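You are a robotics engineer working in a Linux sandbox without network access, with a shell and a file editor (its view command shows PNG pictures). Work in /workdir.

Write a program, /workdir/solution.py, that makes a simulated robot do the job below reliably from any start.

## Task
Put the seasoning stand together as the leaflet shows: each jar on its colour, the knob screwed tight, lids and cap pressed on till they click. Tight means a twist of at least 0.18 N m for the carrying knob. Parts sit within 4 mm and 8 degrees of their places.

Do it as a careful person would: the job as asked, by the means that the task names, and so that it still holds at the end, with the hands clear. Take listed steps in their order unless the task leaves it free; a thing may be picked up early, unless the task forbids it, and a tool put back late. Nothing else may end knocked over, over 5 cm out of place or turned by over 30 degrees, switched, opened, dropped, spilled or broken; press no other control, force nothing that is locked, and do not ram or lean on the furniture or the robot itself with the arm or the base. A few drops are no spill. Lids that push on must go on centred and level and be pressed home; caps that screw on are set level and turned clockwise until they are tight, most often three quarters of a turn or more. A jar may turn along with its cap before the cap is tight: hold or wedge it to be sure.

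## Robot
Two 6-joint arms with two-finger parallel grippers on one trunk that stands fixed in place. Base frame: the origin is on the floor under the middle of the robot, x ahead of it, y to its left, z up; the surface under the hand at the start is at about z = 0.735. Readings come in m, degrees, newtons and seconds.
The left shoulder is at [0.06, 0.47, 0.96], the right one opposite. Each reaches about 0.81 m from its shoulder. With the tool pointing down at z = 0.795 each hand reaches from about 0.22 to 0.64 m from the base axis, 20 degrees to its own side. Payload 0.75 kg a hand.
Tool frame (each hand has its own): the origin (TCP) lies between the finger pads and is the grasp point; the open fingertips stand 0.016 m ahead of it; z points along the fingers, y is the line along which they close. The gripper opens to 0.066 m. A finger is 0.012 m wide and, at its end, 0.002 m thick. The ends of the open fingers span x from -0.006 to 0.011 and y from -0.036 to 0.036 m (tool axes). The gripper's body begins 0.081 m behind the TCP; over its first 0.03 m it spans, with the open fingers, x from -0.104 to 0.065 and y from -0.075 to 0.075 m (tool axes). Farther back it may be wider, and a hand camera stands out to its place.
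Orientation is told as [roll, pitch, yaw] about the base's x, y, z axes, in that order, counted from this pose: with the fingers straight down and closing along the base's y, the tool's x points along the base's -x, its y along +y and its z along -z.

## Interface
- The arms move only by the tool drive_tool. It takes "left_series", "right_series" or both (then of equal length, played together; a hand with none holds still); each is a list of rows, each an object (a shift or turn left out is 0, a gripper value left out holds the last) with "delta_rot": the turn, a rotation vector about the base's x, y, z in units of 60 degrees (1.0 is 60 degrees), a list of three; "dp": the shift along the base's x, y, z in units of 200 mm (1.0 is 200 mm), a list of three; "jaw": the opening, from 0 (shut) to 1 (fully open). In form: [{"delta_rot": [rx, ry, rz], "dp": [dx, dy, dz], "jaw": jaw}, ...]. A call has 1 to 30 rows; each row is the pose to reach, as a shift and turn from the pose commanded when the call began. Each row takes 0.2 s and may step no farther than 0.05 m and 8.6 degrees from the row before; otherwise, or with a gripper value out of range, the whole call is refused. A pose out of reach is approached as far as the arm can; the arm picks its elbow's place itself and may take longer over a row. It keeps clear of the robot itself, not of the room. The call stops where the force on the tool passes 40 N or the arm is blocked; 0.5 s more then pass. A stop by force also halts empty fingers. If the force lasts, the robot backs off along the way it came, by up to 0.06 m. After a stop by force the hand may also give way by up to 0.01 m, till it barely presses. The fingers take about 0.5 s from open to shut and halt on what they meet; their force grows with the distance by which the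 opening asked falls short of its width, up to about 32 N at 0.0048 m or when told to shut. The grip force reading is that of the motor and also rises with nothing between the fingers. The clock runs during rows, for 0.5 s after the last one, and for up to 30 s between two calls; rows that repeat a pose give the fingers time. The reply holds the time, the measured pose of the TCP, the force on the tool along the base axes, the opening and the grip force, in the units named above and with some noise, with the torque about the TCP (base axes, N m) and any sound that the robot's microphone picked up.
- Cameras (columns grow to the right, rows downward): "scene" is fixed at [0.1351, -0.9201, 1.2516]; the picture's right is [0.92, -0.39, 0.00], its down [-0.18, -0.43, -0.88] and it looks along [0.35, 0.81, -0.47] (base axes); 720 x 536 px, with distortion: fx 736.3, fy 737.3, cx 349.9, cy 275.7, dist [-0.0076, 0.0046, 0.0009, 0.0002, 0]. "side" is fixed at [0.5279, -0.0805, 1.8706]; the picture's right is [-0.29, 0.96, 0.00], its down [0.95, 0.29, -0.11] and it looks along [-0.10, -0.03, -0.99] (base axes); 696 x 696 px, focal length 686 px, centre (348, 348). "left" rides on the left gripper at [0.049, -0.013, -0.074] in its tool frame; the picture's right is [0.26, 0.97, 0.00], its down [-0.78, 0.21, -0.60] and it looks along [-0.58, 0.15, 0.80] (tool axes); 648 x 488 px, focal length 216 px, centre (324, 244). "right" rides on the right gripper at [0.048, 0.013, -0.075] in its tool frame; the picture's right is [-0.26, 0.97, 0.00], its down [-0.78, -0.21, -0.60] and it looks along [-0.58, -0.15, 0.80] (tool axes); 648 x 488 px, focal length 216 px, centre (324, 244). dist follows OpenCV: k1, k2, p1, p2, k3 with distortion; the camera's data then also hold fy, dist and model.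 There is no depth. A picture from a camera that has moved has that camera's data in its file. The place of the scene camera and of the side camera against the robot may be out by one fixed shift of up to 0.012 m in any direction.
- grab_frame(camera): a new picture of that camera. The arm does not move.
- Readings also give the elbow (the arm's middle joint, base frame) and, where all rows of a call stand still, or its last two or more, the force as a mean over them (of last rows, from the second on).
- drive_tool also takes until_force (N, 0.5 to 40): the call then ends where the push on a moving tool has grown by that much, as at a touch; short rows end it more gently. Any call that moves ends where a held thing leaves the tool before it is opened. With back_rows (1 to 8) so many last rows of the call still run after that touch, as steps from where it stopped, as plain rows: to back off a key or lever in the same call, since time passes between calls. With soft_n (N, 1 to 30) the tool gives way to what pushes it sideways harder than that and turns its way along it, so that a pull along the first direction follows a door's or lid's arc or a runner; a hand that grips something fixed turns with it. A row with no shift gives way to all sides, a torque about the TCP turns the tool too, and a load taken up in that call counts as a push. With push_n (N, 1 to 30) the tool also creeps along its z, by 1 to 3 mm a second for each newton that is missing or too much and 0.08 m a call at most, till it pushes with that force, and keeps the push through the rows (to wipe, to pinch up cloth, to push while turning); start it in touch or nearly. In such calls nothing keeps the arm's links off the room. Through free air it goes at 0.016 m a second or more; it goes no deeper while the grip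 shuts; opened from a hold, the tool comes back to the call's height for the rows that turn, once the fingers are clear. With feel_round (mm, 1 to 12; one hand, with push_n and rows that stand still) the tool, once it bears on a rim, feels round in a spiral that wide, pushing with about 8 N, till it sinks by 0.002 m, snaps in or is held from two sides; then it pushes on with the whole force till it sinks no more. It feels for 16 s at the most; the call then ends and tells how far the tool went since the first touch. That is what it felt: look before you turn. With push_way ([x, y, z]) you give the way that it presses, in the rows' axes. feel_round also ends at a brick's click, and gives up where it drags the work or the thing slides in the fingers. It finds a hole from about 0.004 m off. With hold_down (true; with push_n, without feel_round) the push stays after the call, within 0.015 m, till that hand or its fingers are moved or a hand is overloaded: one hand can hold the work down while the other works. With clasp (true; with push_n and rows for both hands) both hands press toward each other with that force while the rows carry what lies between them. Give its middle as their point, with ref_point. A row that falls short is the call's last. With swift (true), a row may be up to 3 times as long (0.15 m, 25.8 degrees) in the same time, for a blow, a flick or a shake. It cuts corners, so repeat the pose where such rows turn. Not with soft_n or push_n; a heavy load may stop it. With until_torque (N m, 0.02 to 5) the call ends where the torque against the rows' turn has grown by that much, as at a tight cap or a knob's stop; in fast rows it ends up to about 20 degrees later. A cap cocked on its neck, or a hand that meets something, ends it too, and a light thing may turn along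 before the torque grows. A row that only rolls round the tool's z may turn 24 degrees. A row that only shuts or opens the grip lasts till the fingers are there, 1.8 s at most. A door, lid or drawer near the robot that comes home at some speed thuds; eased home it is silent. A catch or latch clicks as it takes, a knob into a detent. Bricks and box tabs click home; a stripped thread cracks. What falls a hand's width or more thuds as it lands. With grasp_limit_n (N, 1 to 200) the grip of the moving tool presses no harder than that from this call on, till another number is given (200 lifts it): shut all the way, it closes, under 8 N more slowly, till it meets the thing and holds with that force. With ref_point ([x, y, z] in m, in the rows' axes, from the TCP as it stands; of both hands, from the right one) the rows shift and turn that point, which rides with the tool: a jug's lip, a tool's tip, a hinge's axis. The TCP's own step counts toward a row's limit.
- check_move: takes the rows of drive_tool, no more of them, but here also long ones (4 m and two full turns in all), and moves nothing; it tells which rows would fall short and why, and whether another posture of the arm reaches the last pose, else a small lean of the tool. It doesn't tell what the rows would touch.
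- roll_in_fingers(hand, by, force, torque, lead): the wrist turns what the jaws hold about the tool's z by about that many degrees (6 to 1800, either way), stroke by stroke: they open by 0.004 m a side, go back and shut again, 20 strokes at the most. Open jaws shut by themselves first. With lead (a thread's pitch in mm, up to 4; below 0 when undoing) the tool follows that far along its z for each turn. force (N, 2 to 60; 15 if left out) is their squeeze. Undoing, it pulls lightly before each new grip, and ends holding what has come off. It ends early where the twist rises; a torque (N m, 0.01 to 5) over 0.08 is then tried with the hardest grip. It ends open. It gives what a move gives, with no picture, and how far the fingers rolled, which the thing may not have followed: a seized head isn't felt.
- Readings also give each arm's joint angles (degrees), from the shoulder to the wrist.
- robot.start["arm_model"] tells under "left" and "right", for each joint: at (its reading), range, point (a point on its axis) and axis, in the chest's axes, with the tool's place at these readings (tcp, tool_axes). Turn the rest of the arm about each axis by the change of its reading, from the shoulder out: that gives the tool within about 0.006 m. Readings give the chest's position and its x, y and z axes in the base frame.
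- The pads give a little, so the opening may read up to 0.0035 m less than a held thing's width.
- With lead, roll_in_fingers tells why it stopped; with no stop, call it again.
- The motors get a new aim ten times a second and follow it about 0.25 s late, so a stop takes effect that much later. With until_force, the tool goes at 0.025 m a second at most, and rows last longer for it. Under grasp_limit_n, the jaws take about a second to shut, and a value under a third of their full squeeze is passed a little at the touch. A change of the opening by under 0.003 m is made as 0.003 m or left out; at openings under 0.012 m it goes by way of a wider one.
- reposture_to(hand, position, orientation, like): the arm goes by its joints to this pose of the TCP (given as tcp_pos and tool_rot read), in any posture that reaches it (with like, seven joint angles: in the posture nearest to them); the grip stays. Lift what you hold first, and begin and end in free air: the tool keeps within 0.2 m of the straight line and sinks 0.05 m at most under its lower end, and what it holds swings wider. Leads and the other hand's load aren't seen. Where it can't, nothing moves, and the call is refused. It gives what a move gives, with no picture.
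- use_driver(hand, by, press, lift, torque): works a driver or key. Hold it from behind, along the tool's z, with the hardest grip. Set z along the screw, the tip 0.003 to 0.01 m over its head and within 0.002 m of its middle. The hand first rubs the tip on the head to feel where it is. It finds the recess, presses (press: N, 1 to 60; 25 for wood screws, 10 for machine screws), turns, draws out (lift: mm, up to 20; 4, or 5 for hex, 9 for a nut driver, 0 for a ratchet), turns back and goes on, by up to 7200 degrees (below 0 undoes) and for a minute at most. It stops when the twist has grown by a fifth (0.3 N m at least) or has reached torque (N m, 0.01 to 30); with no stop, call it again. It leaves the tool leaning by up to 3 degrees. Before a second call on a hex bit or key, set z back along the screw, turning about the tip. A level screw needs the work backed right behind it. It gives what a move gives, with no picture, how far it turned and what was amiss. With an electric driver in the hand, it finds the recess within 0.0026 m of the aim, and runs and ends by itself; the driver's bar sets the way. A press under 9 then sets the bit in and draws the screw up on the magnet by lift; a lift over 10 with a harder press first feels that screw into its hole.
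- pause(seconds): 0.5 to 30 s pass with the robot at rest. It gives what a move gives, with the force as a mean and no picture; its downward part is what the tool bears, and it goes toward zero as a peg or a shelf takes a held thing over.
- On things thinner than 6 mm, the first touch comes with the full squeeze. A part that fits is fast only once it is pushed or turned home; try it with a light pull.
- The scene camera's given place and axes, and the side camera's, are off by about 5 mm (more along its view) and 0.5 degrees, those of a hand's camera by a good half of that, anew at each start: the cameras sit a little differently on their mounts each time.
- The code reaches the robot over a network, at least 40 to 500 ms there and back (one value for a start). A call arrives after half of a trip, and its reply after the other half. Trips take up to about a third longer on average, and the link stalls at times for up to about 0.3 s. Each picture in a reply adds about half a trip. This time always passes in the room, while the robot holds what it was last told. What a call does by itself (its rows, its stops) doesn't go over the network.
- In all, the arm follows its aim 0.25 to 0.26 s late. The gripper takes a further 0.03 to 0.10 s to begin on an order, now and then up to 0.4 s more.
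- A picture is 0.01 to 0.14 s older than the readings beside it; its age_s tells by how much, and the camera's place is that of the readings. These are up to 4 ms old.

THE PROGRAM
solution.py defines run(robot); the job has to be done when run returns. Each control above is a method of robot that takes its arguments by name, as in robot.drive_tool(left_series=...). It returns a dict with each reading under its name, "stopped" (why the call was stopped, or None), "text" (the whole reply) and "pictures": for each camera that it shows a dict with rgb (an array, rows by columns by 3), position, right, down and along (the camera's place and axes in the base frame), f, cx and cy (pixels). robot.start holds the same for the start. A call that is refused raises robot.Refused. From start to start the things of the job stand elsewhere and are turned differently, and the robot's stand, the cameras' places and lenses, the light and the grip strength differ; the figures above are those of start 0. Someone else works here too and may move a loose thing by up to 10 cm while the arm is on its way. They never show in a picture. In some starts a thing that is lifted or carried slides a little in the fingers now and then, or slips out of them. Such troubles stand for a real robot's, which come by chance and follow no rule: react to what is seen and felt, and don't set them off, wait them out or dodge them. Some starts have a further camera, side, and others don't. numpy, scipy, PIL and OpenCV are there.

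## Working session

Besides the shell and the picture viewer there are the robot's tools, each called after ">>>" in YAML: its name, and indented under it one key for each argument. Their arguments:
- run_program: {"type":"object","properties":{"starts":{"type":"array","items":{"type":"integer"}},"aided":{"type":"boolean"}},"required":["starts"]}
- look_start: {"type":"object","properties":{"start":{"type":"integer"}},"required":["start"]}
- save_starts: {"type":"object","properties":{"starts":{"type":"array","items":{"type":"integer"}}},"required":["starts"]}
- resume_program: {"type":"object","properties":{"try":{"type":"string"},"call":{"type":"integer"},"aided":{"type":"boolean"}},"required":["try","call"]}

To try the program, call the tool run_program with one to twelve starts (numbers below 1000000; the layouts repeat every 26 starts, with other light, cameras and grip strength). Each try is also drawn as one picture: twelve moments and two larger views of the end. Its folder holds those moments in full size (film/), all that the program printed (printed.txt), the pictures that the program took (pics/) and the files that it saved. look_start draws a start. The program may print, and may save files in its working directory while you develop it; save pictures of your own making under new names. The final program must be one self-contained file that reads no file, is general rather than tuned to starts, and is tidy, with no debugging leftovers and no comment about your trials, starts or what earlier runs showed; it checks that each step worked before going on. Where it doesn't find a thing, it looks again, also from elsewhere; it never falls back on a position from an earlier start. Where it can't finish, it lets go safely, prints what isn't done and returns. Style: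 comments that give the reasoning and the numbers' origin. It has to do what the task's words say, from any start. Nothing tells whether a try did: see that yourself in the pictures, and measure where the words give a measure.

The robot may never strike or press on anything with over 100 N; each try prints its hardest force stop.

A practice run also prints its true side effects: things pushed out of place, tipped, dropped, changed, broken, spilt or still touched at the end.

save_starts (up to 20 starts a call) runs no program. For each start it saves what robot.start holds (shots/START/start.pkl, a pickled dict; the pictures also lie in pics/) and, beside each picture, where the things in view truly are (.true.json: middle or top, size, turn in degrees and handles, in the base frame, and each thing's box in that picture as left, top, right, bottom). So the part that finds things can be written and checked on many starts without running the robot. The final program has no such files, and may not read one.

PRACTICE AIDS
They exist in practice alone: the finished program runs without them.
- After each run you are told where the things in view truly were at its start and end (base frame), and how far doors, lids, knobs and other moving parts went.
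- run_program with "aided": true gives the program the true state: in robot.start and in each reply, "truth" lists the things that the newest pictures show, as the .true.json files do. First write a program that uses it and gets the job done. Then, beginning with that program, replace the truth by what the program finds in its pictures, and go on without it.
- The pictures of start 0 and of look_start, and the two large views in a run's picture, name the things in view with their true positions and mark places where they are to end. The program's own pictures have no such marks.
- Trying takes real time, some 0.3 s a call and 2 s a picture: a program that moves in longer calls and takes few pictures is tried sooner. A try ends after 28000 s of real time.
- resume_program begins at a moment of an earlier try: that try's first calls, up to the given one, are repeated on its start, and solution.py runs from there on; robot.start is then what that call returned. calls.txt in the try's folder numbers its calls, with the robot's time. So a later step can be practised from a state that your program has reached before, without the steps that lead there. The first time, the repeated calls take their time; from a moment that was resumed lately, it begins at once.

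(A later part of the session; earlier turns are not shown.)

```bash
cd /workdir && cat src/g_grip.py src/h_hand.py
```

```text
# ---------------------------------------------------------------- choosing grips
# Neither arm reaches everything, and parts may lie on their side. So a part may have to be set down
# on the way, and taken again differently or by the other hand.

# The tool's pose in the part's frame, the width between the fingers, and what speaks against it.
Grip = namedtuple("Grip", "pose width cost")
SPINS = frame(rot_z(np.arange(24) * 15 * DEG))
HOVER = 10 * MM
NO_WAY = 100  # the cost of what can't be done; it grows on with how much is missing


class Mouth(namedtuple("Mouth", "on point play")):
    """An opening on a thing that a part's foot has to find, and the play round the foot in it (mm)."""

    @property
    def place(self):
        return apply(self.on.pose, np.array(self.point) * MM)


class Spot:
    """A pose on another thing, the mouths that a part's foot passes on its way there, and how far it may fall."""

    def __init__(self, on, offset, mouths=(), fall=0.0):
        self.on, self.offset, self.mouths, self.fall = on, offset, mouths, fall

    @property
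    def seat(self):
        return self.on.pose @ self.offset

    @property
    def pose(self):
        return shift(0, 0, self.fall) @ self.seat

    @property
    def lift(self):
        """How far the part has to rise to be free."""
        return max([mouth.place[2] - self.pose[2, 3] for mouth in self.mouths] + [15 * MM]) + HOVER

    @property
    def snaps(self):
        return self.on.kind in (JAR, POT)

    def distance(self, thing):
        return np.linalg.norm(thing.pose[:3, 3] - self.seat[:3, 3])

    def holds(self, thing):
        """Whether a part has clicked in here, or sits here with a little to spare of the 4 mm and 8 degrees allowed."""
        if self.snaps:
            return thing.fast
        return self.distance(thing) < 3.8 * MM and angle_between(thing.pose[:3, 2], self.seat[:3, 2]) < 7 * DEG


def stand_off(tools, share=1.0):
    """The way from a grip to where the hand is free: half of it back along the fingers, half straight up."""
    return shift(0, 0, max(share - 0.5, 0) * 50 * MM) @ tools @ shift(0, 0, -min(share, 0.5) * 46 * MM)


def grips_of(kind, places, pitches=(*range(-70, -40, 4), *range(-35, 36, 7), *range(42, 71, 4))):
    """Grips at (point, bearing of the pitch, width, cost), at each pitch at which the hand clears the part."""
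    found = []
    for point, bearing, width, cost in places:
        for pitch in pitches:
            pose = pointing(np.array(point) * MM, bearing * DEG, pitch * DEG) @ shift(*-GRIP_POINT)
            balls = hand_balls((width + 6) * MM)
            if all((distance_to(kind, np.eye(4), apply(stand_off(pose, share), balls[:, :3])) - balls[:, 3]).min() > 0.5 * MM
                   for share in (0, 0.75)):
                # A camera that looks down a tall part's axis sees neither its foot nor how it leans.
                aside = np.linalg.norm(apply(pose, [49 * MM, 0, -74 * MM])[:2]) / MM
                blind = kind.height / (20 * MM) * np.exp(-(aside / (width / 2 + 8)) ** 6)
                found.append(Grip(pose, width * MM, cost + blind + (pitch / 90) ** 2))
    return found


def on_axis(*places):
    return [((0, 0, height), 0, width, cost) for height, width, cost in places]


GRIPS = {
    SPACER: grips_of(SPACER, on_axis((19, 22, 0))),
    KNOB: grips_of(KNOB, on_axis((79, 33.6, 0), (50, 15.6, 0.2)), range(-90, 91, 10)),
    JAR: grips_of(JAR, on_axis((58, 50, 0), (42, 50, 0.1), (65, 50, 0.3))),
    LID: grips_of(LID, on_axis((19.5, 14.2, 0))),
    POT: grips_of(POT, on_axis((55, 25.5, 0), (66, 22.7, 0.3))),
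    CAP: grips_of(CAP, on_axis((12.5, 30, 0))),
    # A spoon is taken under its bowl, which passes edge-on between the fingers. If it has fallen, its bowl lies
    # flat; then it is taken farther from the bowl, and above its axis so that the fingertips clear the table.
    SPOON: grips_of(SPOON, [((0, 0, 63), bearing, 12, 0) for bearing in (75, 90, 105, 255, 270, 285)], range(-27, 55, 9))
    + [grip for bearing, way in ((0, 1), (180, -1))
       for grip in grips_of(SPOON, [((-4.5, 0, z), bearing, 12, 2) for z in (40, 55)], way * np.arange(38, 63, 6))],
    # The plate is taken between a jar's hole and its end: from that far out it can be turned finely on the stud.
    PLATE: grips_of(PLATE, [((x, y, 4), bearing, 42.5, 0) for x in (-35, 35) for y in (-103.7, 103.7)
                            for bearing in (0, 180)], range(-45, 46, 5)),
}


def spins_of(kind):
    return SPINS[:1] if kind in (PLATE, SPOON) else SPINS


def squared(kind, pose):
    """A round part's pose, spun about its axis so that one of its grips closes level."""
    if kind in (PLATE, SPOON):
        return pose
    axis = pose[:3, 2]
    across = unit(np.cross(axis, UP if abs(axis[2]) < 0.995 else [1, 0, 0]))
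    return frame(np.array([np.cross(across, axis), across, axis]).T, pose[:3, 3])


def posture_costs(arm, tools, lift):
    """What speaks against the arm taking each pose, lifting from it and backing off."""
    q = arm.joints_for(np.stack([tools, shift(0, 0, lift) @ tools, stand_off(tools, 0.5)]))
    room = np.minimum(leeway(q).min(0), (off_trunk(arm.side, q[0]) - 15 * MM) * DEG / (3 * MM))
    bend = (q[..., 2] - CRANK).min(0).clip(DEG)
    tilt = np.arccos(-tools[..., 2, 2].clip(-1, 1))
    # A nearly straight elbow or wrist magnifies the motors' tremor.
    cost = ((tilt / (60 * DEG)) ** 2 + (22 * DEG / bend) ** 2 + (9 * DEG / q[..., 4].min(0).clip(DEG)) ** 2
            + 0.3 * (q[0, ..., 5] / (90 * DEG)) ** 2 + 0.3 * (q[0, ..., 3] / (45 * DEG)) ** 2
            + 1.5 * np.exp(-room.clip(0) / (4 * DEG)))
    return np.where(room > 0, cost, NO_WAY - 10 * room / DEG)


def crowding(world, thing, tools, width, spot):
    """What the neighbours have against each tool pose, and the opening that suits it best."""
    stations = np.stack([stand_off(tools, share) for share in (0, 0.25, 0.5, 1)], 1)
    lifted = frame(pos=np.outer([0.4, 1], [0, 0, spot.lift])) @ tools[:, None]
    loaded = clearance(world, lifted, hand_balls(width), [thing]).min(1)
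    costs, openings = [], np.minimum(width + np.array([16, 9]) * MM, FULLY_OPEN)
    for opening, narrow in zip(openings, (0, 0.25)):
        room = np.minimum(clearance(world, stations, hand_balls(opening), [thing]).min(1), loaded)
        costs.append(np.where(room > 1 * MM, narrow + (4.5 * MM / room.clip(1 * MM)) ** 2, NO_WAY - 10 * room / MM))
    return np.min(costs, 0), openings[np.argmin(costs, 0)]


def best_hold(world, thing, arm, grip, spot):
    """The cost of a grip at a spot, with the tool's pose in the part's frame and the opening."""
    poses = spins_of(thing.kind) @ grip.pose
    costs = posture_costs(arm, spot.pose @ poses, spot.lift)
    order, best = np.argsort(costs), (np.inf, poses[0], FULLY_OPEN)
    for batch in (order[:3], order[3:9], order[9:]):
        if len(batch) and costs[batch[0]] < best[0] - 0.2:
            more, openings = crowding(world, thing, spot.pose @ poses[batch], grip.width, spot)
            k = np.argmin(costs[batch] + more)
            best = min(best, (costs[batch[k]] + more[k], poses[batch[k]], openings[k]), key=lambda hold: hold[0])
    return best


def plan_move(world, thing, goal, barred=()):
    """The cheapest chain of up to three moves to the goal; grips that have failed count as dearer.

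    Gives the first move (arm, grip, opening, where to) and the chain's cost. The neighbours are costly to
    check, so that is done only for the chain that seems best, till the best is one that has been checked.
    """
    choices = [(arm, grip) for arm in world.arms for grip in GRIPS[thing.kind]]
    tools = spins_of(thing.kind) @ np.array([grip.pose for grip in GRIPS[thing.kind]])[:, None]
    own = np.array([grip.cost + 1.5 + 3 * barred.count((arm, id(grip))) for arm, grip in choices])
    spots, holds = [Spot(thing, inverse(thing.pose) @ squared(thing.kind, thing.pose), thing.mouths), goal], {}
    costs = np.zeros((0, len(choices)))
    for lap in range(2):
        costs = np.vstack([costs] + [np.concatenate([posture_costs(arm, spot.pose @ tools, spot.lift).min(1)
                                                     for arm in world.arms]) for spot in spots[len(costs):]])
        while True:
            edges = (costs[:, None] + costs[None] + own).min(2)
            np.fill_diagonal(edges, 0)
            chains = edges[0][:, None] + edges + edges[:, 1]
            a, b = np.unravel_index(chains.argmin(), chains.shape)
            chain = list(dict.fromkeys([0, a, b, 1]))
            moves = [(i, j, np.argmin(costs[i] + costs[j] + own)) for i, j in zip(chain, chain[1:])]
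            unchecked = [(k, g) for i, j, g in moves for k in (i, j) if (k, g) not in holds]
            if not unchecked or chains[a, b] > 0.8 * NO_WAY:
                break
            for k, g in unchecked:
                holds[k, g] = best_hold(world, thing, *choices[g], spots[k])
                costs[k, g] = holds[k, g][0]
        if chains[a, b] < 4.5 or lap:
            break
        spots += stop_overs(world, thing)
    if chains[a, b] > 0.8 * NO_WAY:
        return Move(*[None] * 5, NO_WAY)
    (_, j, g), (arm, grip) = moves[0], choices[moves[0][2]]
    return Move(arm, grip, inverse(thing.pose) @ spots[0].pose @ holds[0, g][1], holds[0, g][2], spots[j], chains[a, b])


Move = namedtuple("Move", "arm grip tool opening to cost")


def stand_hole(world, at, plays):
    """A place in the stand: through the plate, into the base."""
    return Spot(world.base, shift(*np.r_[at, FLOOR] * MM),
                (Mouth(world.plate, (*at, 5), plays[0]), Mouth(world.base, (*at, BASE_TOP), plays[1])), 3 * MM)


def collar(world, at, spin=np.eye(4)):
    return Spot(world.bench, shift(*np.r_[at, 0] * MM) @ spin, (Mouth(world.bench, (*at, 15.5), 1.0),), 3 * MM)


def spoon_rests(world, thing):
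    """A spoon can't stand by itself. On its way it stays in an empty collar, or in the pot's hole.

    There it leans on the rim, toward the robot: by 8.6 mm of play over 44.5 mm of height, 11 degrees.
    """
    leaning = frame(rot_y(-10.5 * DEG), np.r_[POT_HOLE, FLOOR + 1] * MM)
    spots = [Spot(world.base, leaning @ spin, (Mouth(world.plate, (*POT_HOLE, 5), 3),), 1 * MM) for spin in SPINS]
    spots += [collar(world, at, spin) for at in COLLARS for spin in SPINS]
    taken = np.array([other.pose[:2, 3] for other in world.known() if other is not thing])
    return [spot for spot in spots if np.linalg.norm(taken - spot.pose[:2, 3], axis=1).min() > 20 * MM]


def parking_spots(world, thing, rots):
    """Free places on the bare table between the robot and the mat, for a part turned in any of these ways."""
    found, others = [], [other for other in world.known() if other is not thing]
    for x, y, rot in itertools.product((0.29, 0.335), np.arange(-0.24, 0.25, 0.06), rots):
        points = apply(frame(rot), thing.kind.skin - thing.kind.middle)
        pose = frame(rot, [x, y, TABLE_TOP - points[:, 2].min()]) @ shift(*-thing.kind.middle)
        if min(distance_to(other.kind, other.pose, apply(pose, thing.kind.skin)).min() for other in others) > 20 * MM:
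            found.append(Spot(world.bench, inverse(world.bench.pose) @ squared(thing.kind, pose)))
    return found


def stop_overs(world, thing):
    """Where a part can be set down on its way. One that lies on its side can also be laid down again, turned."""
    if thing is world.plate:
        return [Spot(world.bench, shift(*np.array(RAILS) * MM))]
    spots = spoon_rests(world, thing) if thing.kind is SPOON else parking_spots(world, thing, [np.eye(3)])
    if thing.pose[2, 2] < 0.5:
        spots += parking_spots(world, thing, rot_z(np.arange(0, 360, 45) * DEG) @ rot_y(np.pi / 2))
    return spots


# ---------------------------------------------------------------- taking and setting down

class Missed(Exception):
    """Something didn't go as planned; the parts that it names have to be looked for again."""

    def __init__(self, why, *lost):
        super().__init__(why)
        self.lost = lost


def feel_load(arm):
    if arm.held and arm.width < max(arm.held_width - 7 * MM, arm.held_width / 2):
        raise Missed(f"the {arm.held.name} slipped out of the fingers", arm.held)


def free_move(world, arm, pose):
    stopped = travel(world, arm, pose)
    feel_load(arm)
    if stopped and "reach" not in stopped:
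        raise Missed(f"the {arm.side} hand met something on its way")


def rest(world, arm):
    """Out of the other hand's way, high over the arm's own end of the table."""
    pose = pointing([0.27, world.bench.pose[1, 3] + np.sign(SHOULDERS[arm.side][1]) * 0.38, 0.99], 0, 0)
    if np.linalg.norm(difference(pose, arm.true_pose())[:3]) > 30 * MM:
        free_move(world, arm, pose)


def check(world, arm, *things):
    """Look at parts, which have to be about where they are expected as far as they are in sight."""
    feel_load(arm)
    view = world.look(arm, *things)
    lost = [thing for thing in things if view.fits[thing].share < 0.5 and view.fits[thing].count >= 12]
    if lost:
        raise Missed(f"the {lost[0].name} isn't seen where it was", *lost)
    return view


def mind_neighbours(world, view, point):
    """Before the hand goes down among loose parts, see that they still stand where they stood."""
    moved = []
    for other in world.known()[3:]:
        if not (other in world.stand or other.holder or other in view.fits) and np.linalg.norm(other.middle - point) < 0.14:
            world.loosen(other, 1 * MM)
            found = world.measure(view, other)
            if found.count > 25 and found.share < 0.35 and other.alarms < 2:
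                other.alarms += 1
                moved.append(other)
    if moved:
        raise Missed(f"the {moved[0].name} has been moved", *moved)


def back_off(arm):
    glide(arm, *(stand_off(arm.true_pose(), share) for share in (0.5, 1)))


def take(world, thing, move):
    """Come up to a part along the fingers, looking on the way, grip it and lift it free."""
    arm = move.arm

    def tool(share=0.0):
        return stand_off(thing.pose @ move.tool, share)

    rest(world, world.other(arm))
    arm.opening = move.opening
    free_move(world, arm, tool(1))
    world.loosen(thing, 0.5 * MM)
    mind_neighbours(world, check(world, arm, thing), thing.middle)
    for share in (0.5, 0):
        glide(arm, tool(share))
        check(world, arm, thing)
    settle(arm, tool())
    if np.linalg.norm(miss_at(arm, tool(), GRIP_POINT)[:3]) > 4.5 * MM:
        back_off(arm)
        raise Missed(f"the {arm.side} hand doesn't get round the {thing.name}")
    lift = Spot(thing, np.eye(4), thing.mouths).lift
    arm.grip(0)
    if abs(arm.width - move.grip.width) > 6 * MM:
        arm.grip(move.opening)
        back_off(arm)
        raise Missed(f"the fingers didn't close on the {thing.name} as they should", thing)
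    # The fingers have pushed the part to their middle.
    pose = arm.true_pose()
    aside = apply(inverse(pose) @ tool(), GRIP_POINT)[1]
    world.hand_over(thing, frame(pos=-aside * pose[:3, 1]) @ thing.pose, arm)
    world.doubt(thing, spread(0.8 * MM, 1 * DEG))
    if thing in world.stand:
        world.stand.remove(thing)
    if any(mouth.on in world.stand for mouth in thing.mouths):
        world.jostle(1 * MM)
    arm.held, arm.held_width, arm.held_opening = thing, arm.width, move.opening
    arm.drive.weigh(0.6)
    glide(arm, shift(0, 0, lift) @ pose)
    world.loosen(thing, 1 * MM)
    check(world, arm, thing)
    thing.mouths = ()


FEEL_FROM = 0


class Carry:
    """A part in a hand on its way to a spot."""

    def __init__(self, world, thing, spot):
        self.world, self.thing, self.arm, self.spot = world, thing, thing.holder, spot
        grip = Grip(inverse(thing.place), self.arm.held_width + 1 * MM, 0)
        self.cost, hold, self.opening = best_hold(world, thing, self.arm, grip, spot)
        self.spin = hold @ thing.place

    def tool(self, foot):
        """The tool's pose that has the part square to its spot, with its foot at a point."""
        return frame((self.spot.pose @ self.spin)[:3, :3], foot) @ inverse(self.thing.place)

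    def look(self, shaken=0.15 * MM):
        world, on = self.world, self.spot.on
        world.loosen(self.thing, shaken)
        if on not in world.stand:
            return check(world, self.arm, self.thing)
        world.jostle(shaken / 2)
        view = check(world, self.arm, world.base, self.thing)
        if on.kind is POT:  # it has more play in its hole than the cap has on it
            world.measure(view, on, bold=False)
        return view

    def move(self, foot, within, **options):
        inch(self.arm, self.tool(foot), self.thing.place[:3, 3], np.array([within, within, 1.5 * MM]), **options)
        feel_load(self.arm)

    def approach(self):
        free_move(self.world, self.arm, self.tool(self.spot.pose[:3, 3] + self.spot.lift * UP))
        mind_neighbours(self.world, self.look(1 * MM), self.spot.pose[:3, 3])

    def sink(self, foot):
        """Go down to a point in short steps, which can't press hard if something is in the way. Gives whether it got near."""
        while (left := self.thing.pose[2, 3] - foot[2]) > 6 * MM:
            step = min(left, 18 * MM)
            glide(self.arm, self.tool(foot + (left - step) * UP), pace=6 * MM, touching=True)
            feel_load(self.arm)
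            if self.thing.pose[2, 3] - foot[2] > left - step / 3:
                return left < 10 * MM
        return True

    def hover(self, mouth, aside):
        """Hold the foot just over a mouth, as nearly centred as the play calls for."""
        within = max(0.6, 0.55 * mouth.play) * MM
        for _ in range(3):
            settle(self.arm, self.tool(mouth.place + aside + 3 * MM * UP), self.thing.place[:3, 3],
                   np.array([within, within, 1.4 * MM]), tries=3)
            self.look()
            if np.linalg.norm((self.thing.pose[:3, 3] - mouth.place - aside)[:2]) < within + 0.3 * MM:
                return

    def enter(self, mouth):
        """Bring the foot into a mouth. The arm is too coarse to be sure of that, so it pecks and feels till it is in.

        The plate is held too far from its hole to bear being pushed; it is only pecked with.
        """
        def depth():
            return mouth.place[2] - self.thing.pose[2, 3]

        first, feels = mouth.place, self.thing.kind is not PLATE
        for attempt in range(5 if feels else 14):
            aside = 0.1 * MM * attempt * rot_z(2.4 * attempt)[0]  # an ever wider spiral
            if np.linalg.norm(mouth.place - first) > 10 * MM or not self.sink(mouth.place + 5 * MM * UP):
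                break
            self.hover(mouth, aside)
            for deep in (4 * MM, 6.5 * MM):
                self.move(mouth.place + aside - deep * UP, 0.5 * MM, pace=2.5 * MM, touching=True)
                if not 0.5 * MM < depth() < 4 * MM:
                    break
            self.look(0.7 * MM)
            if depth() < 3 * MM and feels and attempt >= FEEL_FROM:
                self.arm.feel(4)
                self.look(1.5 * MM)
            if depth() > 3 * MM:
                return
            glide(self.arm, self.tool(mouth.place + 3.5 * MM * UP), touching=True)
        raise Missed(f"the {self.thing.name} doesn't go in")

    def lower(self):
        self.sink(self.spot.pose[:3, 3])
        if self.thing.pose[2, 3] - self.spot.pose[2, 3] > 1 * MM:
            glide(self.arm, self.tool(self.spot.pose[:3, 3]), pace=6 * MM, touching=True)
        feel_load(self.arm)

    def press(self):
        """Push straight down, ever harder, till it clicks. Gives whether it did."""
        arm, foot = self.arm, self.thing.place[:3, 3]
        q, clicks, start = arm.q, arm.clicks, self.thing.pose[:2, 3]
        for force in range(6, 35, 4):  # such fits take 5 to 25 N
            stopped = arm.push(q, foot, -force * UP)
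            if stopped or arm.clicks > clicks or np.linalg.norm(self.thing.pose[:2, 3] - start) > 4 * MM:
                break
        arm.push(q, foot, 0 * UP)
        return arm.clicks > clicks

    def let_go(self):
        world, arm, thing, spot = self.world, self.arm, self.thing, self.spot
        pose = spot.seat @ self.spin
        if not spot.mouths:
            pose[:2, 3] = thing.pose[:2, 3]
        arm.grip(self.opening)
        arm.drive.weigh(0)
        world.put(thing, pose, spread(0.8 * MM, (0.5 if thing is world.plate else 1.2) * DEG), spot.on)
        arm.held, thing.mouths = None, spot.mouths
        if spot.on in world.stand:
            world.stand.append(thing)
            world.jostle(0.5 * MM)
        back_off(arm)
        check(world, arm, *[world.base][:thing in world.stand], *[thing][:not thing.fast])

    def set_down(self):
        """Take the part to its spot and leave it there; one that goes on a jar or the pot is pressed home."""
        clicks = self.arm.clicks
        self.approach()
        for mouth in self.spot.mouths:
            self.enter(mouth)
        self.lower()
        if self.spot.snaps:
            for _ in range(3):
                if self.arm.clicks > clicks or self.press():
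                    break
                self.look(1 * MM)
                self.move(self.spot.pose[:3, 3], 0.5 * MM, touching=True)
            self.thing.fast = self.arm.clicks > clicks
        self.let_go()
```

```bash
cd /workdir && cat src/i_screw.py src/k_job.py && cat zdev.py zlog.py
```

```text
# ---------------------------------------------------------------- screwing the knob

LEAD = 1 * MM  # an M6 thread
TWIST = 0.25  # N m: safely over the 0.18 that is asked
PRESS = 12  # N: about three times the stand's weight, well within what the fingers hold


class Wrench:
    """A hand that turns the knob stroke by stroke. It can't reach there upright, so it swings round the stud."""
    OPENING = 47 * MM

    def __init__(self, world, knob):
        self.world, self.knob = world, knob
        self.home = world.base.pose[:2, 3]
        spins, options = np.arange(-180, 180, 10) * DEG, []
        for arm, grip in itertools.product(world.arms, GRIPS[KNOB]):
            if grip.width > 30 * MM and abs(grip.pose[2, 2]) > 0.7:
                tools = shift(*self.home, MAT_TOP + PLATE_TOP * MM) @ frame(rot_z(spins)) @ grip.pose
                costs = posture_costs(arm, tools, 5 * MM)
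                for first, count in itertools.product(range(len(spins)), range(5, 17)):
                    worst = np.take(costs, range(first, first + count), mode="wrap").max()
                    options.append((worst + 16 / count, spins[first], (count - 1) * 10 * DEG, arm, grip))
        _, self.low, span, self.arm, self.grip = min(options, key=lambda option: option[0])
        self.high = self.low + span

    def tool(self, angle):
        return frame(rot_z(angle), [*self.world.base.pose[:2, 3], self.knob.pose[2, 3]]) @ self.grip.pose

    def arc(self, start, end, step):
        angles = np.linspace(start, end, int(abs(end - start) / step) + 2)[1:]
        return self.arm.joints_for(np.array([self.tool(angle) for angle in angles]))

    def turn(self):
        """Turn clockwise till the stroke ends or the twist rises. Gives why the robot stopped, or None.

        The base lies loose. So the hand presses it onto the mat meanwhile, and leans toward where it lay at first.
        """
        arm = self.arm
        force = np.r_[np.clip((self.home - self.world.base.pose[:2, 3]) / (2 * MM), -6, 6), -PRESS]
        path = self.arc(self.high, self.low, (3 if self.gap() < 2 * MM else 6) * DEG)
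        arm.push(arm.q, GRIP_POINT, force, rows=2)
        stopped = arm.follow([q + arm.yielding(q, GRIP_POINT, force) for q in path], touching=True, until_torque=TWIST)
        if not stopped:
            arm.push(arm.q, GRIP_POINT, 0 * force, rows=2)
        return stopped

    def gap(self):
        """How far the knob has yet to go down to the plate."""
        return self.knob.pose[2, 3] - MAT_TOP - PLATE_TOP * MM

    def angle(self):
        spin, middle = (self.arm.true_pose() @ inverse(self.grip.pose))[:3, :3], (self.low + self.high) / 2
        return middle + wrap(np.arctan2(spin[1, 0], spin[0, 0]) - middle)

    def stroke(self):
        """Grip, turn clockwise, let go and look. Gives whether the twist rose."""
        world, arm, knob = self.world, self.arm, self.knob
        if self.angle() < self.high - 5 * DEG:
            arm.follow(self.arc(self.angle(), self.high, 6 * DEG))
        settle(arm, self.tool(self.high), tries=3)
        arm.grip(0)
        stopped = self.turn()
        sunk = LEAD * (self.high - self.angle()) / (2 * np.pi)
        arm.grip(self.OPENING)
        knob.place = shift(0, 0, -sunk) @ knob.place
        world.doubt(knob, spread(0.15 * MM, 0.1 * DEG))
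        world.doubt(world.plate, spread(0.1 * MM, [0, 0, 0.2 * DEG]))
        world.jostle(2 * MM if stopped else 1 * MM, 4 * DEG if stopped else 0.6 * DEG)
        check(world, arm, world.base, knob)
        return bool(stopped) and "torque" in stopped


def screw(world, knob):
    """Turn the knob down till the twist rises at the very start of a stroke, just as it did in the one before."""
    wrench, was_tight = Wrench(world, knob), False
    arm = wrench.arm
    rest(world, world.other(arm))
    arm.opening = wrench.OPENING
    free_move(world, arm, stand_off(wrench.tool(wrench.high)))
    check(world, arm, knob)
    glide(arm, *(stand_off(wrench.tool(wrench.high), share) for share in (0.5, 0)))
    for _ in range(int(10 * 2 * np.pi / (wrench.high - wrench.low))):  # six turns should do
        tight = wrench.stroke()
        if tight and was_tight and wrench.high - wrench.angle() < 25 * DEG:
            knob.fast = wrench.gap() < 2 * MM  # higher up, it would only be jammed
            break
        was_tight = tight
    back_off(arm)


# ---------------------------------------------------------------- the job

def leaflet(world):
    """The steps in the leaflet's order: which parts would do, and where one of them goes.

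    The hands lean in from the robot's side, so within a step the far places are filled first.
    """
    def named(name):
        return [thing for thing in world.things if thing.name.startswith(name)]

    def on_stud(height, play, fall):
        return Spot(world.base, shift(0, 0, height * MM), (Mouth(world.base, (0, 0, STUD_TOP), play),), fall * MM)

    def on_top(name, height, rim, play):
        return Spot(*named(name), shift(0, 0, height * MM), (Mouth(*named(name), (0, 0, rim), play),), 1 * MM)

    jars = ("peanut", "pickle", "chilli", "sugar")
    return [(named("spacer"), on_stud(BASE_TOP, 0.5, 2)), (named("plate"), on_stud(PLATE_FOOT, 0.5, 0)),
            (named("knob"), on_stud(60, 0.5, 0)),  # the thread takes at this height
            *[(named(jar), stand_hole(world, WELLS[jar], (1.5, 0.7))) for jar in jars],
            *[(named("lid"), on_top(jar, 62, 70, 1.5)) for jar in jars],
            *[(named("spoon"), stand_hole(world, SPOON_HOLES[k], (1.6, 0.7))) for k in (2, 0, 3, 1)],
            (named("pot"), stand_hole(world, POT_HOLE, (1.8, 1.0))), (named("cap"), on_top("pot", 62.5, 70.5, 0.6))]


@contextmanager
def supposing(places):
    """For thinking ahead: the parts are at these places for a while (None: out of the way)."""
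    real = {thing: thing.place for thing in places}
    try:
        for thing, place in places.items():
            thing.place = place
        yield
    finally:
        for thing, place in real.items():
            thing.place = place


def loose_parts(world):
    return [thing for thing in world.known()[3:] if thing not in world.stand and thing.kind is not SPOON]


def shut_in(world, steps):
    """The parts behind the stand that it would make much harder to take by the time that their turn comes."""
    def ease(thing):
        with supposing({thing: behind[thing]}):
            spot = Spot(thing, inverse(thing.pose) @ squared(thing.kind, thing.pose))
            return min(best_hold(world, thing, arm, grip, spot)[0] for arm in world.arms for grip in GRIPS[thing.kind])

    local = {thing: apply(inverse(world.base.pose), thing.middle) for thing in loose_parts(world)}
    behind, later = {thing: thing.place for thing, (x, y, _) in local.items() if x > 40 * MM and abs(y) < 220 * MM}, {}
    with supposing(dict.fromkeys(world.things[2:])):
        now = {thing: ease(thing) for thing in behind}
        for parts, goal in steps:
            later.update({thing: ease(thing) for thing in parts if thing in behind and thing not in later})
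            next(part for part in parts if part.place is None).place = goal.seat
    return [thing for thing in behind if later[thing] > now[thing] + 1.5]


def in_the_way(world, thing, goal, cost):
    """A loose neighbour of a part or its goal without which the move would be far easier, or None."""
    def distance(other):
        return min(np.linalg.norm(other.middle - thing.middle), goal.distance(other))

    for other in sorted((other for other in loose_parts(world) if other is not thing), key=distance)[:5]:
        with supposing({other: None}):
            if plan_move(world, thing, goal).cost < min(cost, NO_WAY) - 8:
                return other
    return None


def front_spot(world, thing):
    """A free place to keep a part, toward the hand that reaches the stand better.

    It should leave room round the other parts: 80 mm, and 170 mm for those that lie, as a hand comes at them aslant.
    """
    def cost(spot):
        near = sum(max((0.17 if other.pose[2, 2] < 0.5 else 0.08) - np.linalg.norm((other.middle - spot.pose[:3, 3])[:2]), 0)
                   for other in loose_parts(world) if other is not thing)
        return abs(spot.pose[1, 3] - np.copysign(0.16, world.base.pose[1, 3])) + near * thing.kind.height / (10 * MM)

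    return min(parking_spots(world, thing, [np.eye(3)]), key=cost)


def empty_hands(world):
    """Put down what a hand still holds, on the free place that it reaches best."""
    for arm in world.arms:
        thing = arm.held
        if thing and arm.width > arm.held_width / 2:
            glide(arm, shift(0, 0, np.clip(MAT_TOP + 85 * MM - thing.pose[2, 3], 0, 60 * MM)) @ arm.true_pose(), touching=True)
            min((Carry(world, thing, spot) for spot in stop_overs(world, thing)), key=lambda carry: carry.cost).set_down()
        elif thing:
            thing.holder, thing.place, arm.held = None, thing.pose, None
            arm.drive.weigh(0)
            arm.grip(arm.held_opening)
            back_off(arm)


def recover(world, trouble, goal):
    """Free the hands and find what has been lost, so that the step can be planned anew."""
    lost = set()
    for _ in range(4):
        print(f"Setback: {trouble}")
        lost |= set(trouble.lost)
        try:
            empty_hands(world)
            for thing in sorted(lost, key=world.things.index):
                if thing is world.base:
                    world.jostle(10 * MM)
                    look_round(world, STATIONS[:2])
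                else:
                    find_again(world, thing, [goal] if goal else [])
                lost.remove(thing)
            return
        except Missed as more:
            trouble = more
    raise trouble


def bring(world, parts, goal, shifts=2):
    """Get one of the parts to a spot, whatever goes wrong on the way. Gives the part, or None.

    Up to so many neighbours may be shifted to make room.
    """
    barred, searched = [], False
    for _ in range(12):
        move, known = None, [part for part in parts if part.place is not None]
        there = [part for part in known if goal.distance(part) < 25 * MM]
        if there and goal.holds(there[0]):
            return there[0]
        moves = {part: plan_move(world, part, goal, barred) for part in there or known}
        thing = min(moves, key=lambda part: moves[part].cost, default=None)
        other = thing and shifts and moves[thing].cost > 14 and in_the_way(world, thing, goal, moves[thing].cost)
        try:
            if other:
                shifts -= 1
                bring(world, [other], front_spot(world, other), shifts)
            elif thing and moves[thing].cost < NO_WAY:
                move = moves[thing]
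                take(world, thing, move)
                Carry(world, thing, move.to).set_down()
                if move.to is goal and not goal.mouths:
                    return thing
            elif not searched:
                searched = True
                raise Missed(f"no {parts[0].name} is known within reach", *parts)
            else:
                break
        except Missed as trouble:
            barred += [(move.arm, id(move.grip))] if move else []
            recover(world, trouble, goal)
    return None


def tighten(world, knob):
    for _ in range(4):
        try:
            screw(world, knob)
        except Missed as trouble:
            recover(world, trouble, None)
        if knob.fast or knob.place is None:
            break
    return knob.fast


def assemble(world, steps, done):
    """Work through the steps, noting each part that is in place, till all are done or one can't be."""
    for thing in shut_in(world, steps) if not done else ():
        if thing.place is not None and thing.middle[0] > world.base.pose[0, 3]:
            bring(world, [thing], front_spot(world, thing))
    for parts, goal in steps[len(done):]:
        thing = bring(world, [part for part in parts if part not in done], goal)
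        if not thing or thing.kind is KNOB and not tighten(world, thing):
            return
        if thing.kind in (JAR, POT):  # it stands flat in its hole, which tells more than its faint outline does
            world.put(thing, goal.seat, spread([0.5 * MM, 0.5 * MM, 0.1 * MM], 0.1 * DEG), goal.on)
        done.append(thing)


def main(robot):
    world = World(robot)
    survey(world)
    assemble(world, leaflet(world), [])
    for arm in world.arms:
        rest(world, arm)


# ================= development harness =================
import pickle,time,os,traceback
np.set_printoptions(linewidth=200,suppress=True,precision=1)
SC=np.r_[[MM]*3,[DEG]*3]
class Rec:
    def __init__(s,robot): s.r=robot; s.start=robot.start; s.Refused=robot.Refused; s.n=0; s.log=[]; s.truth=robot.start.get('truth'); s.t0=time.time()
    def __getattr__(s,k):
        if k.startswith('__'): raise AttributeError(k)
        def call(**kw):
            out=getattr(s.r,k)(**kw); s.n+=1
            if out.get('truth'): s.truth=out['truth']
            s.log.append((s.n,k,kw,{a:b for a,b in out.items() if a not in('pictures','text')}))
            if s.n>1700: raise KeyboardInterrupt
            if out.get('stopped'): log('   STOP',out['stopped'][:110])
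            for l in out.get('text','').split('\n'):
                if k!='grab_frame' and not any(l.startswith(p) for p in ('t:','left_','right_','chest','left joints','right joints','stopped','stops so far')) and l.strip(): log('   >',l[:200])
            return out
        return call
def overlay(W,view,things,k=1.5):
    im=cv2.resize(view.rgb[...,::-1],None,fx=k,fy=k,interpolation=cv2.INTER_CUBIC)
    for t,col in zip(things,[(255,255,0),(255,0,255),(0,255,255),(0,0,255),(0,255,0)]*9):
        P,T=visible_edges(view,t.seen(),W.covers(view,t),spacing=5)
        for u in (view.project(P)+0.5)*k-0.5: cv2.circle(im,(int(u[0]*16),int(u[1]*16)),13,col,-1,cv2.LINE_AA,4)
    return im
def snap(W,view,tag=''):
    im=overlay(W,view,list(view.fits)); cv2.putText(im,'%d %s '%(W.robot.n,tag)+' '.join('%s %.2f'%(t.name,f.share) for t,f in view.fits.items()),(5,22),0,0.7,(255,255,255),2)
    cv2.imwrite('s%04d.jpg'%W.robot.n,im[:560],[1,88])
class _P(pickle.Pickler):
    def persistent_id(s,o):
        if isinstance(o,Rec): return 'robot'
        if isinstance(o,Kind): return next(k for k,v in KINDS.items() if v is o)
        if isinstance(o,type) and o.__name__ in ('World','Arm','Drive','Thing','Mouth','Spot'): return 'class '+o.__name__
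class _U(pickle.Unpickler):
    def persistent_load(s,p): return s.robot if p=='robot' else globals()[p[6:]] if p.startswith('class ') else KINDS[p]
def save(W,name,extra=None):
    with open(name+'.state','wb') as f: _P(f).dump((W.robot.n,W,extra))
KINDS=dict(bench=BENCH,base=BASE,plate=PLATE,spacer=SPACER,knob=KNOB,sugar=JAR,chilli=JAR,pickle=JAR,peanut=JAR,lid=LID,pot=POT,cap=CAP,spoon=SPOON)
def restore(robot,path):
    u=_U(open(path,'rb')); u.robot=robot; n,W,extra=u.load()
    if robot: robot.n=n
    return W,extra
def named(W,n): return next(t for t in W.things if t.name==n)
def tell(W,n):
    for t in W.robot.truth:
        if n in t['name']: print('    truth',t['name'],np.array(t['centre'])/MM,'tilt',t['tilt'],'yaw',t['yaw'])
_look=World.look
def _look2(W,a,*th):
    v=_look(W,a,*th); snap(W,v); return v
World.look=_look2
def inhand(t):
    p=t.place; return 'foot %s axis %s'%(p[:3,3]/MM,np.arcsin(p[:3,2])/DEG)
def rel(W,t):
    p=inverse(W.base.pose if t is not W.base else W.bench.pose)@t.pose; return '%s foot %s tilt %s'%(t.name,p[:3,3]/MM,np.arcsin(p[:2,2])/DEG)+(' yaw %.1f'%(np.arctan2(p[1,0],p[0,0])/DEG) if t.kind in (PLATE,SPOON,BASE) else '')
def desc(t,m):
    if m.arm is None: return 'NONE'
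    T=t.pose@m.tool; q=m.arm.joints_for(T); gp=apply(m.grip.pose,GRIP_POINT)
    return '%s(z%.1f): %s at%s pitch %d q%s op %d cost %.1f to %s z%.1f'%(t.name,t.pose[2,2],m.arm.side,(gp/MM).round(),round(np.arcsin(-m.grip.pose[2,0])/DEG),(q/DEG).round(),m.opening/MM,m.cost,(m.to.pose[:3,3]/MM).round(),m.to.pose[2,2])
_F=[None]
def log(*a):
    if _F[0] is None: _F[0]=open('log.txt','w')
    print(_R[0].n,*a,file=_F[0],flush=True)
_R=[None]; STAT=[]
def wrap_fn(owner,name,before=None,after=None):
    f=owner[name] if isinstance(owner,dict) else getattr(owner,name)
    def g(*a,**k):
        if before: before(*a,**k)
        r=f(*a,**k)
        if after: after(r,*a,**k)
        return r
    if isinstance(owner,dict): owner[name]=g
    else: setattr(owner,name,g)
G=globals()
def truth_of(W,t):
    T=[x for x in (W.robot.truth or []) if t.name.split()[0] in x['name'] and ('lid' in x['name'])==(t.kind is LID)]
    if not T: return ''
    x=min(T,key=lambda x:np.linalg.norm(x['centre']-t.middle)); return ' TRUE d%s tilt %s yaw %s'%(((x['centre']-t.middle)/MM).round(),x['tilt'],x['yaw'])
wrap_fn(G,'take',lambda W,t,m:log('TAKE',desc(t,m)),lambda r,W,t,m:log('  held',inhand(t),m.arm.width))
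wrap_fn(G,'locate',None,lambda r,W,t,*a:log('LOCATE',t.name,r,*([(t.middle/MM).round(),'axis',t.pose[:3,2].round(2).tolist(),truth_of(W,t)] if r else [])))
wrap_fn(Search,'best',None,lambda r,S,*a:log('  best',S.thing.name,'%.2f'%r[0]))
wrap_fn(G,'shut_in',None,lambda r,W,s:log('EARLY',*[t.name for t in r]))
def _rec(W,tr,g):
    log('RECOVER',tr,[t.name for t in tr.lost]); STAT.append(1)
    if len(STAT)>5: raise KeyboardInterrupt
wrap_fn(G,'recover',_rec)
wrap_fn(Carry,'__init__',None,None)
wrap_fn(Carry,'approach',lambda c:log('  carry cost %.1f q'%c.cost,(c.arm.joints_for(c.tool(c.spot.pose[:3,3]))/DEG).round(),'op',round(c.opening/MM)))
def _off(c,m): return (c.thing.pose[:3,3]-m.place)/MM
_M=[None]
wrap_fn(Carry,'enter',lambda c,m:_M.__setitem__(0,m),lambda r,c,m:log('  in',m.on.name,_off(c,m),inhand(c.thing)))
wrap_fn(Carry,'hover',None,lambda r,c,m,a:log('    hover',_off(c,m),'tilt',np.arcsin(c.thing.pose[:2,2])/DEG))
wrap_fn(Carry,'move',None,lambda r,c,*a,**k:log('      sunk',_off(c,_M[0]),'F',c.arm.force.round()))
wrap_fn(Arm,'feel',None,lambda r,a,k:log('      felt',_off(_C[0],_M[0]),'F',a.force.round()))
_C=[None]
wrap_fn(Carry,'set_down',lambda c:_C.__setitem__(0,c))
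wrap_fn(Carry,'press',None,lambda r,c:log('  press',r,_off(c,_M[0]),'F',c.arm.force.round()))
wrap_fn(Carry,'let_go',None,lambda r,c:log('  DONE',rel(c.world,c.thing),'|',rel(c.world,c.world.base),truth_of(c.world,c.thing)))
wrap_fn(Wrench,'stroke',None,lambda r,w:log('   stroke',r,'went %d'%((w.high-w.angle())/DEG),rel(w.world,w.knob),'|',rel(w.world,w.world.plate)[-8:],'|',rel(w.world,w.world.base)))
wrap_fn(World,'look',None,lambda v,W,a,*th:log('        look',' '.join('%s %d/%d'%(t.name,f.share*100,f.count) for t,f in v.fits.items())))
_DONE=[]
wrap_fn(G,'bring',lambda W,p,g,*a:(save(W,'b%04d'%W.robot.n,[t and t.name for t in _DONE]),log('BRING',p[0].name)),None)
RESUME=None
def run(robot):
    R=_R[0]=Rec(robot); W=None
    try:
        if RESUME:
            W,names=restore(R,RESUME); _DONE.extend(n and named(W,n) for n in names)
            for a in W.arms: a.read(robot.start)
        else:
            W=World(R); survey(W)
        assemble(W,leaflet(W),_DONE)
        for a in W.arms: rest(W,a)
    except BaseException: log(traceback.format_exc()); print(traceback.format_exc()[-400:])
    pickle.dump(R.log,open('log.pkl','wb')); print('done',sum(map(bool,_DONE)),'calls',R.n,'real',round(time.time()-R.t0),'cpu',round(time.process_time()))
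```

```bash
cd /workdir && cat src/e_world.py
```

```text
# ---------------------------------------------------------------- what the robot knows

class Thing:
    """A part. Its pose is told in the base frame, or in the tool frame while a hand holds it."""

    def __init__(self, name, kind, slot):
        self.name, self.kind, self.slot = name, kind, slot
        self.place, self.holder, self.mouths = None, None, ()
        self.fast, self.alarms = False, 0  # clicked home or screwed tight; how often it seemed to have been moved

    @property
    def pose(self):
        return self.holder.true_pose() @ self.place if self.holder else self.place

    @property
    def middle(self):
        return apply(self.pose, self.kind.middle)

    def seen(self):
        pose = self.pose
        return [(shape, pose) for shape in self.kind.seen]


class World:
    """One Kalman filter over both arms' errors and every part's pose, fed by the hand cameras.

    A part's error is a shift of its middle and a turn, along its own axes.
    """

    def __init__(self, robot):
        self.robot, self.rng = robot, np.random.default_rng(0)
        self.arms = [Arm(robot, side) for side in ("left", "right")]
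        self.left, self.right = self.arms
        size = len(Arm.DOUBT)
        self.left.slot, self.right.slot = np.arange(size), np.arange(size) + size
        self.cov, self.things = np.diag(np.tile(Arm.DOUBT ** 2, 2)), []
        self.bench, self.base, self.plate = self.add("bench", BENCH), self.add("base", BASE), self.add("plate", PLATE)
        self.stand = [self.base]  # what has been put together so far
        for arm in self.arms:
            self.seat_camera(arm, View(robot.start["pictures"][arm.side]))

    def add(self, name, kind):
        self.things.append(Thing(name, kind, np.arange(6) + len(self.cov)))
        self.cov = np.pad(self.cov, (0, 6))
        return self.things[-1]

    def other(self, arm):
        return self.left if arm is self.right else self.right

    def known(self):
        return [thing for thing in self.things if thing.place is not None]

    def seat_camera(self, arm, view):
        """The camera sits a few mm off its given place on the hand; the fingers in its picture tell where."""
        view.pose = arm.given_mount = inverse(forward(arm.side, arm.q)) @ view.pose
        fingers = [(finger_edges(arm.width), np.eye(4))]
        for shifts in (3.5 * MM, 1 * MM):
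            found = fit(view, fingers, [], spread(shifts, 0.2 * DEG), view.eye, self.rng)
            view.pose = inverse(found.motion) @ view.pose
        arm.mount = view.pose

    def tie(self, thing, rates):
        """Let a part's error be this mix of all errors, told about its middle along the base's axes."""
        rows = np.kron(np.eye(2), thing.pose[:3, :3]).T @ rates
        self.cov[thing.slot] = rows @ self.cov
        self.cov[:, thing.slot] = self.cov @ rows.T

    def put(self, thing, pose, cov, on=None):
        """Start afresh with a pose, known against the bench or another part to within cov."""
        thing.holder, thing.place = None, pose
        self.tie(thing, self.rates(on or self.bench, thing.middle))
        self.doubt(thing, cov)

    def hand_over(self, thing, pose, arm):
        """From now on a part rides with an arm."""
        rates = self.rates(thing, thing.middle)
        rates[:, arm.slot] -= arm.true_rates(thing.middle)
        thing.holder, thing.place = arm, inverse(arm.true_pose()) @ pose
        self.tie(thing, rates)

    def doubt(self, thing, cov):
        axes = np.kron(np.eye(2), thing.pose[:3, :3])
        self.cov[np.ix_(thing.slot, thing.slot)] += axes.T @ cov @ axes

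    def jostle(self, amount, angle=None):
        """The base lies loose on the mat: a touch may have slid or turned it, with all that is on it."""
        common = np.zeros((len(self.cov), 6))
        for thing in self.stand:
            common[thing.slot] = np.linalg.inv(self.rates(thing, self.base.middle)[:, thing.slot])
        self.cov += common @ spread([amount, amount, 0], [0, 0, angle or amount / 0.1]) @ common.T

    def loosen(self, thing, amount):
        """Allow for a part having moved by about so much, in the ways that it can."""
        if thing.holder:  # it swings most easily about the line along which the fingers close
            tool = thing.holder.true_pose()
            rates = carry(apply(tool, GRIP_POINT), thing.middle)
            cov = spread([amount, amount / 3, amount], np.array([1, 3, 1]) * DEG * amount / MM, tool[:3, :3])
            self.doubt(thing, rates @ cov @ rates.T)
        elif thing is self.base:
            self.jostle(amount)
        elif thing is self.plate:
            self.doubt(thing, spread(np.array([1, 1, 0.3]) * amount, np.array([0.1, 0.1, 0.5]) * DEG * amount / MM))
        else:
            self.doubt(thing, spread(amount, 1.3 * DEG * amount / MM))

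    def rates(self, thing, pivot):
        """How the errors shift and turn a part about a pivot."""
        rates = np.zeros((6, len(self.cov)))
        rates[:, thing.slot] = carry(thing.middle, pivot) @ np.kron(np.eye(2), thing.pose[:3, :3])
        if thing.holder:
            rates[:, thing.holder.slot] = thing.holder.true_rates(pivot)
        return rates

    def update(self, rates, weight, pull):
        """Take in a measurement of rates @ errors, given as its weight and its weighted value."""
        link = self.cov @ rates.T
        damp = np.linalg.inv(np.eye(len(weight)) + weight @ rates @ link)
        step = link @ damp @ pull
        self.cov = self.cov - link @ damp @ weight @ link.T
        self.cov = (self.cov + self.cov.T) / 2
        for arm in self.arms:
            arm.errors = arm.errors + step[arm.slot]
        for thing in self.known():
            motion = nudge(step[thing.slot], thing.kind.middle)
            thing.place, axes = thing.place @ motion, np.kron(np.eye(2), motion[:3, :3])
            self.cov[thing.slot] = axes.T @ self.cov[thing.slot]  # the errors are told along the part's new axes
            self.cov[:, thing.slot] = self.cov[:, thing.slot] @ axes

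    def age(self, arm):
        """The part of the joints' errors that goes with the posture fades as the arm moves on."""
        kept = np.exp(-0.5 * (np.linalg.norm(arm.q - arm.looked_from) / (20 * DEG)) ** 2) * 0.99
        local = arm.slot[Arm.LOCAL]
        self.cov[local] *= kept
        self.cov[:, local] *= kept
        self.cov[local, local] += (1 - kept ** 2) * Arm.DOUBT[Arm.LOCAL] ** 2
        arm.errors[Arm.LOCAL] *= kept
        arm.looked_from = arm.q

    def picture(self, arm):
        view = View(self.robot.grab_frame(camera=arm.side)["pictures"][arm.side])
        arm.refine(view.pose @ inverse(arm.given_mount), 0.02 * DEG)
        self.age(arm)
        view.arm, view.pose = arm, arm.true_pose() @ arm.mount
        view.fingers = [(hull, inverse(arm.mount)) for hull in finger_hulls(arm.width)]
        return view

    def covers(self, view, thing, along=()):
        """The camera's own fingers and the other parts, as far as they may stand in front of a part."""
        found = view.covers()
        way = thing.middle - view.eye
        for other in self.known():
            to = other.middle - view.eye
            aside = np.linalg.norm(to - way * np.clip(to @ way / (way @ way), 0, 1))
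            if other is not thing and other not in along and aside < other.kind.reach + thing.kind.reach:
                found += other.seen()
        return found

    def against(self, view, thing, pivot):
        """How the errors move a part against a camera."""
        rates = self.rates(thing, pivot)
        rates[:, view.arm.slot] -= view.arm.true_rates(pivot)
        return rates

    def accept(self, view, found, rates, floor):
        """Take in a fit; however many edges it rests on, it counts as no surer than floor."""
        soften = np.linalg.inv(np.eye(6) + found.weight @ floor)
        self.update(rates, soften @ found.weight, soften @ found.pull)
        view.pose = view.arm.true_pose() @ view.arm.mount

    def measure(self, view, thing, bold=True, along=()):
        """Fit the edges of a part, and of those that go along with it, and take the fit in if half of them are there.

        It may have slid, been pushed or been moved. So wider fits are tried too, and win if they are clearly better.
        """
        pivot = view.eye if thing is self.bench else thing.middle
        rates, covers = self.against(view, thing, pivot), self.covers(view, thing, along)
        solids = [solid for part in (thing, *along) for solid in part.seen()]
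        floor = spread(0.7 * MM if along else 0.15 * MM, 0.3 * DEG if along or thing not in self.things[:3] else 0.08 * DEG)
        before, options = self.cov, []
        for amount, price in ((0, 0), (2 * MM, 0.06), (6 * MM, 0.13)):
            self.cov = before.copy()
            self.loosen(thing, amount)
            found = fit(view, solids, covers, 1.5 * rates @ self.cov @ rates.T + floor, pivot, self.rng)
            options.append((found.share - price, amount, found, self.cov))
            if not bold or found.count < 25 or max(options)[0] > 0.8 - 2 * price:
                break
        worth, amount, found, cov = max(options)
        self.cov = cov if worth >= 0.5 else before
        if worth >= 0.5:
            self.accept(view, found, rates, floor)
        return found._replace(share=worth)

    def find_camera(self, view, marks):
        """A camera that may be degrees off would lock on to wrong edges of a single thing: fit all the marks as one."""
        rates, floor = self.against(view, self.bench, view.eye), spread(2 * MM, 0.4 * DEG)
        cov = 1.5 * rates @ self.cov @ rates.T
        if np.trace(cov[3:, 3:]) < (1.5 * DEG) ** 2:
            return True
        solids = [solid for thing in marks for solid in thing.seen()]
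        found = max((fit(view, solids, view.covers(), cov + floor, view.eye, self.rng) for _ in range(8)),
                    key=lambda found: found.share)
        if found.share > 0.65:
            self.accept(view, found, rates, floor)
        return found.share > 0.65

    def look(self, arm, *things):
        """Take a picture, place the camera by the big flat things, and measure these parts. Gives the picture.

        Once the plate is on, too little shows of the base to tell how far it has slid. So the stand is fitted whole first.
        """
        view = self.picture(arm)
        marks = [thing for thing in (self.base, self.plate, self.bench) if not thing.holder]
        view.placed, view.fits = self.find_camera(view, marks), {}
        if self.plate in self.stand and view.placed:
            along = [part for part in self.stand[1:] if part.kind is not SPOON]
            view.fits[self.base] = self.measure(view, self.base, self.base in things, along)
        for thing in dict.fromkeys([*(marks if view.placed else ()), *things]):
            view.fits.setdefault(thing, self.measure(view, thing, thing in things and thing not in view.fits))
        return view
```

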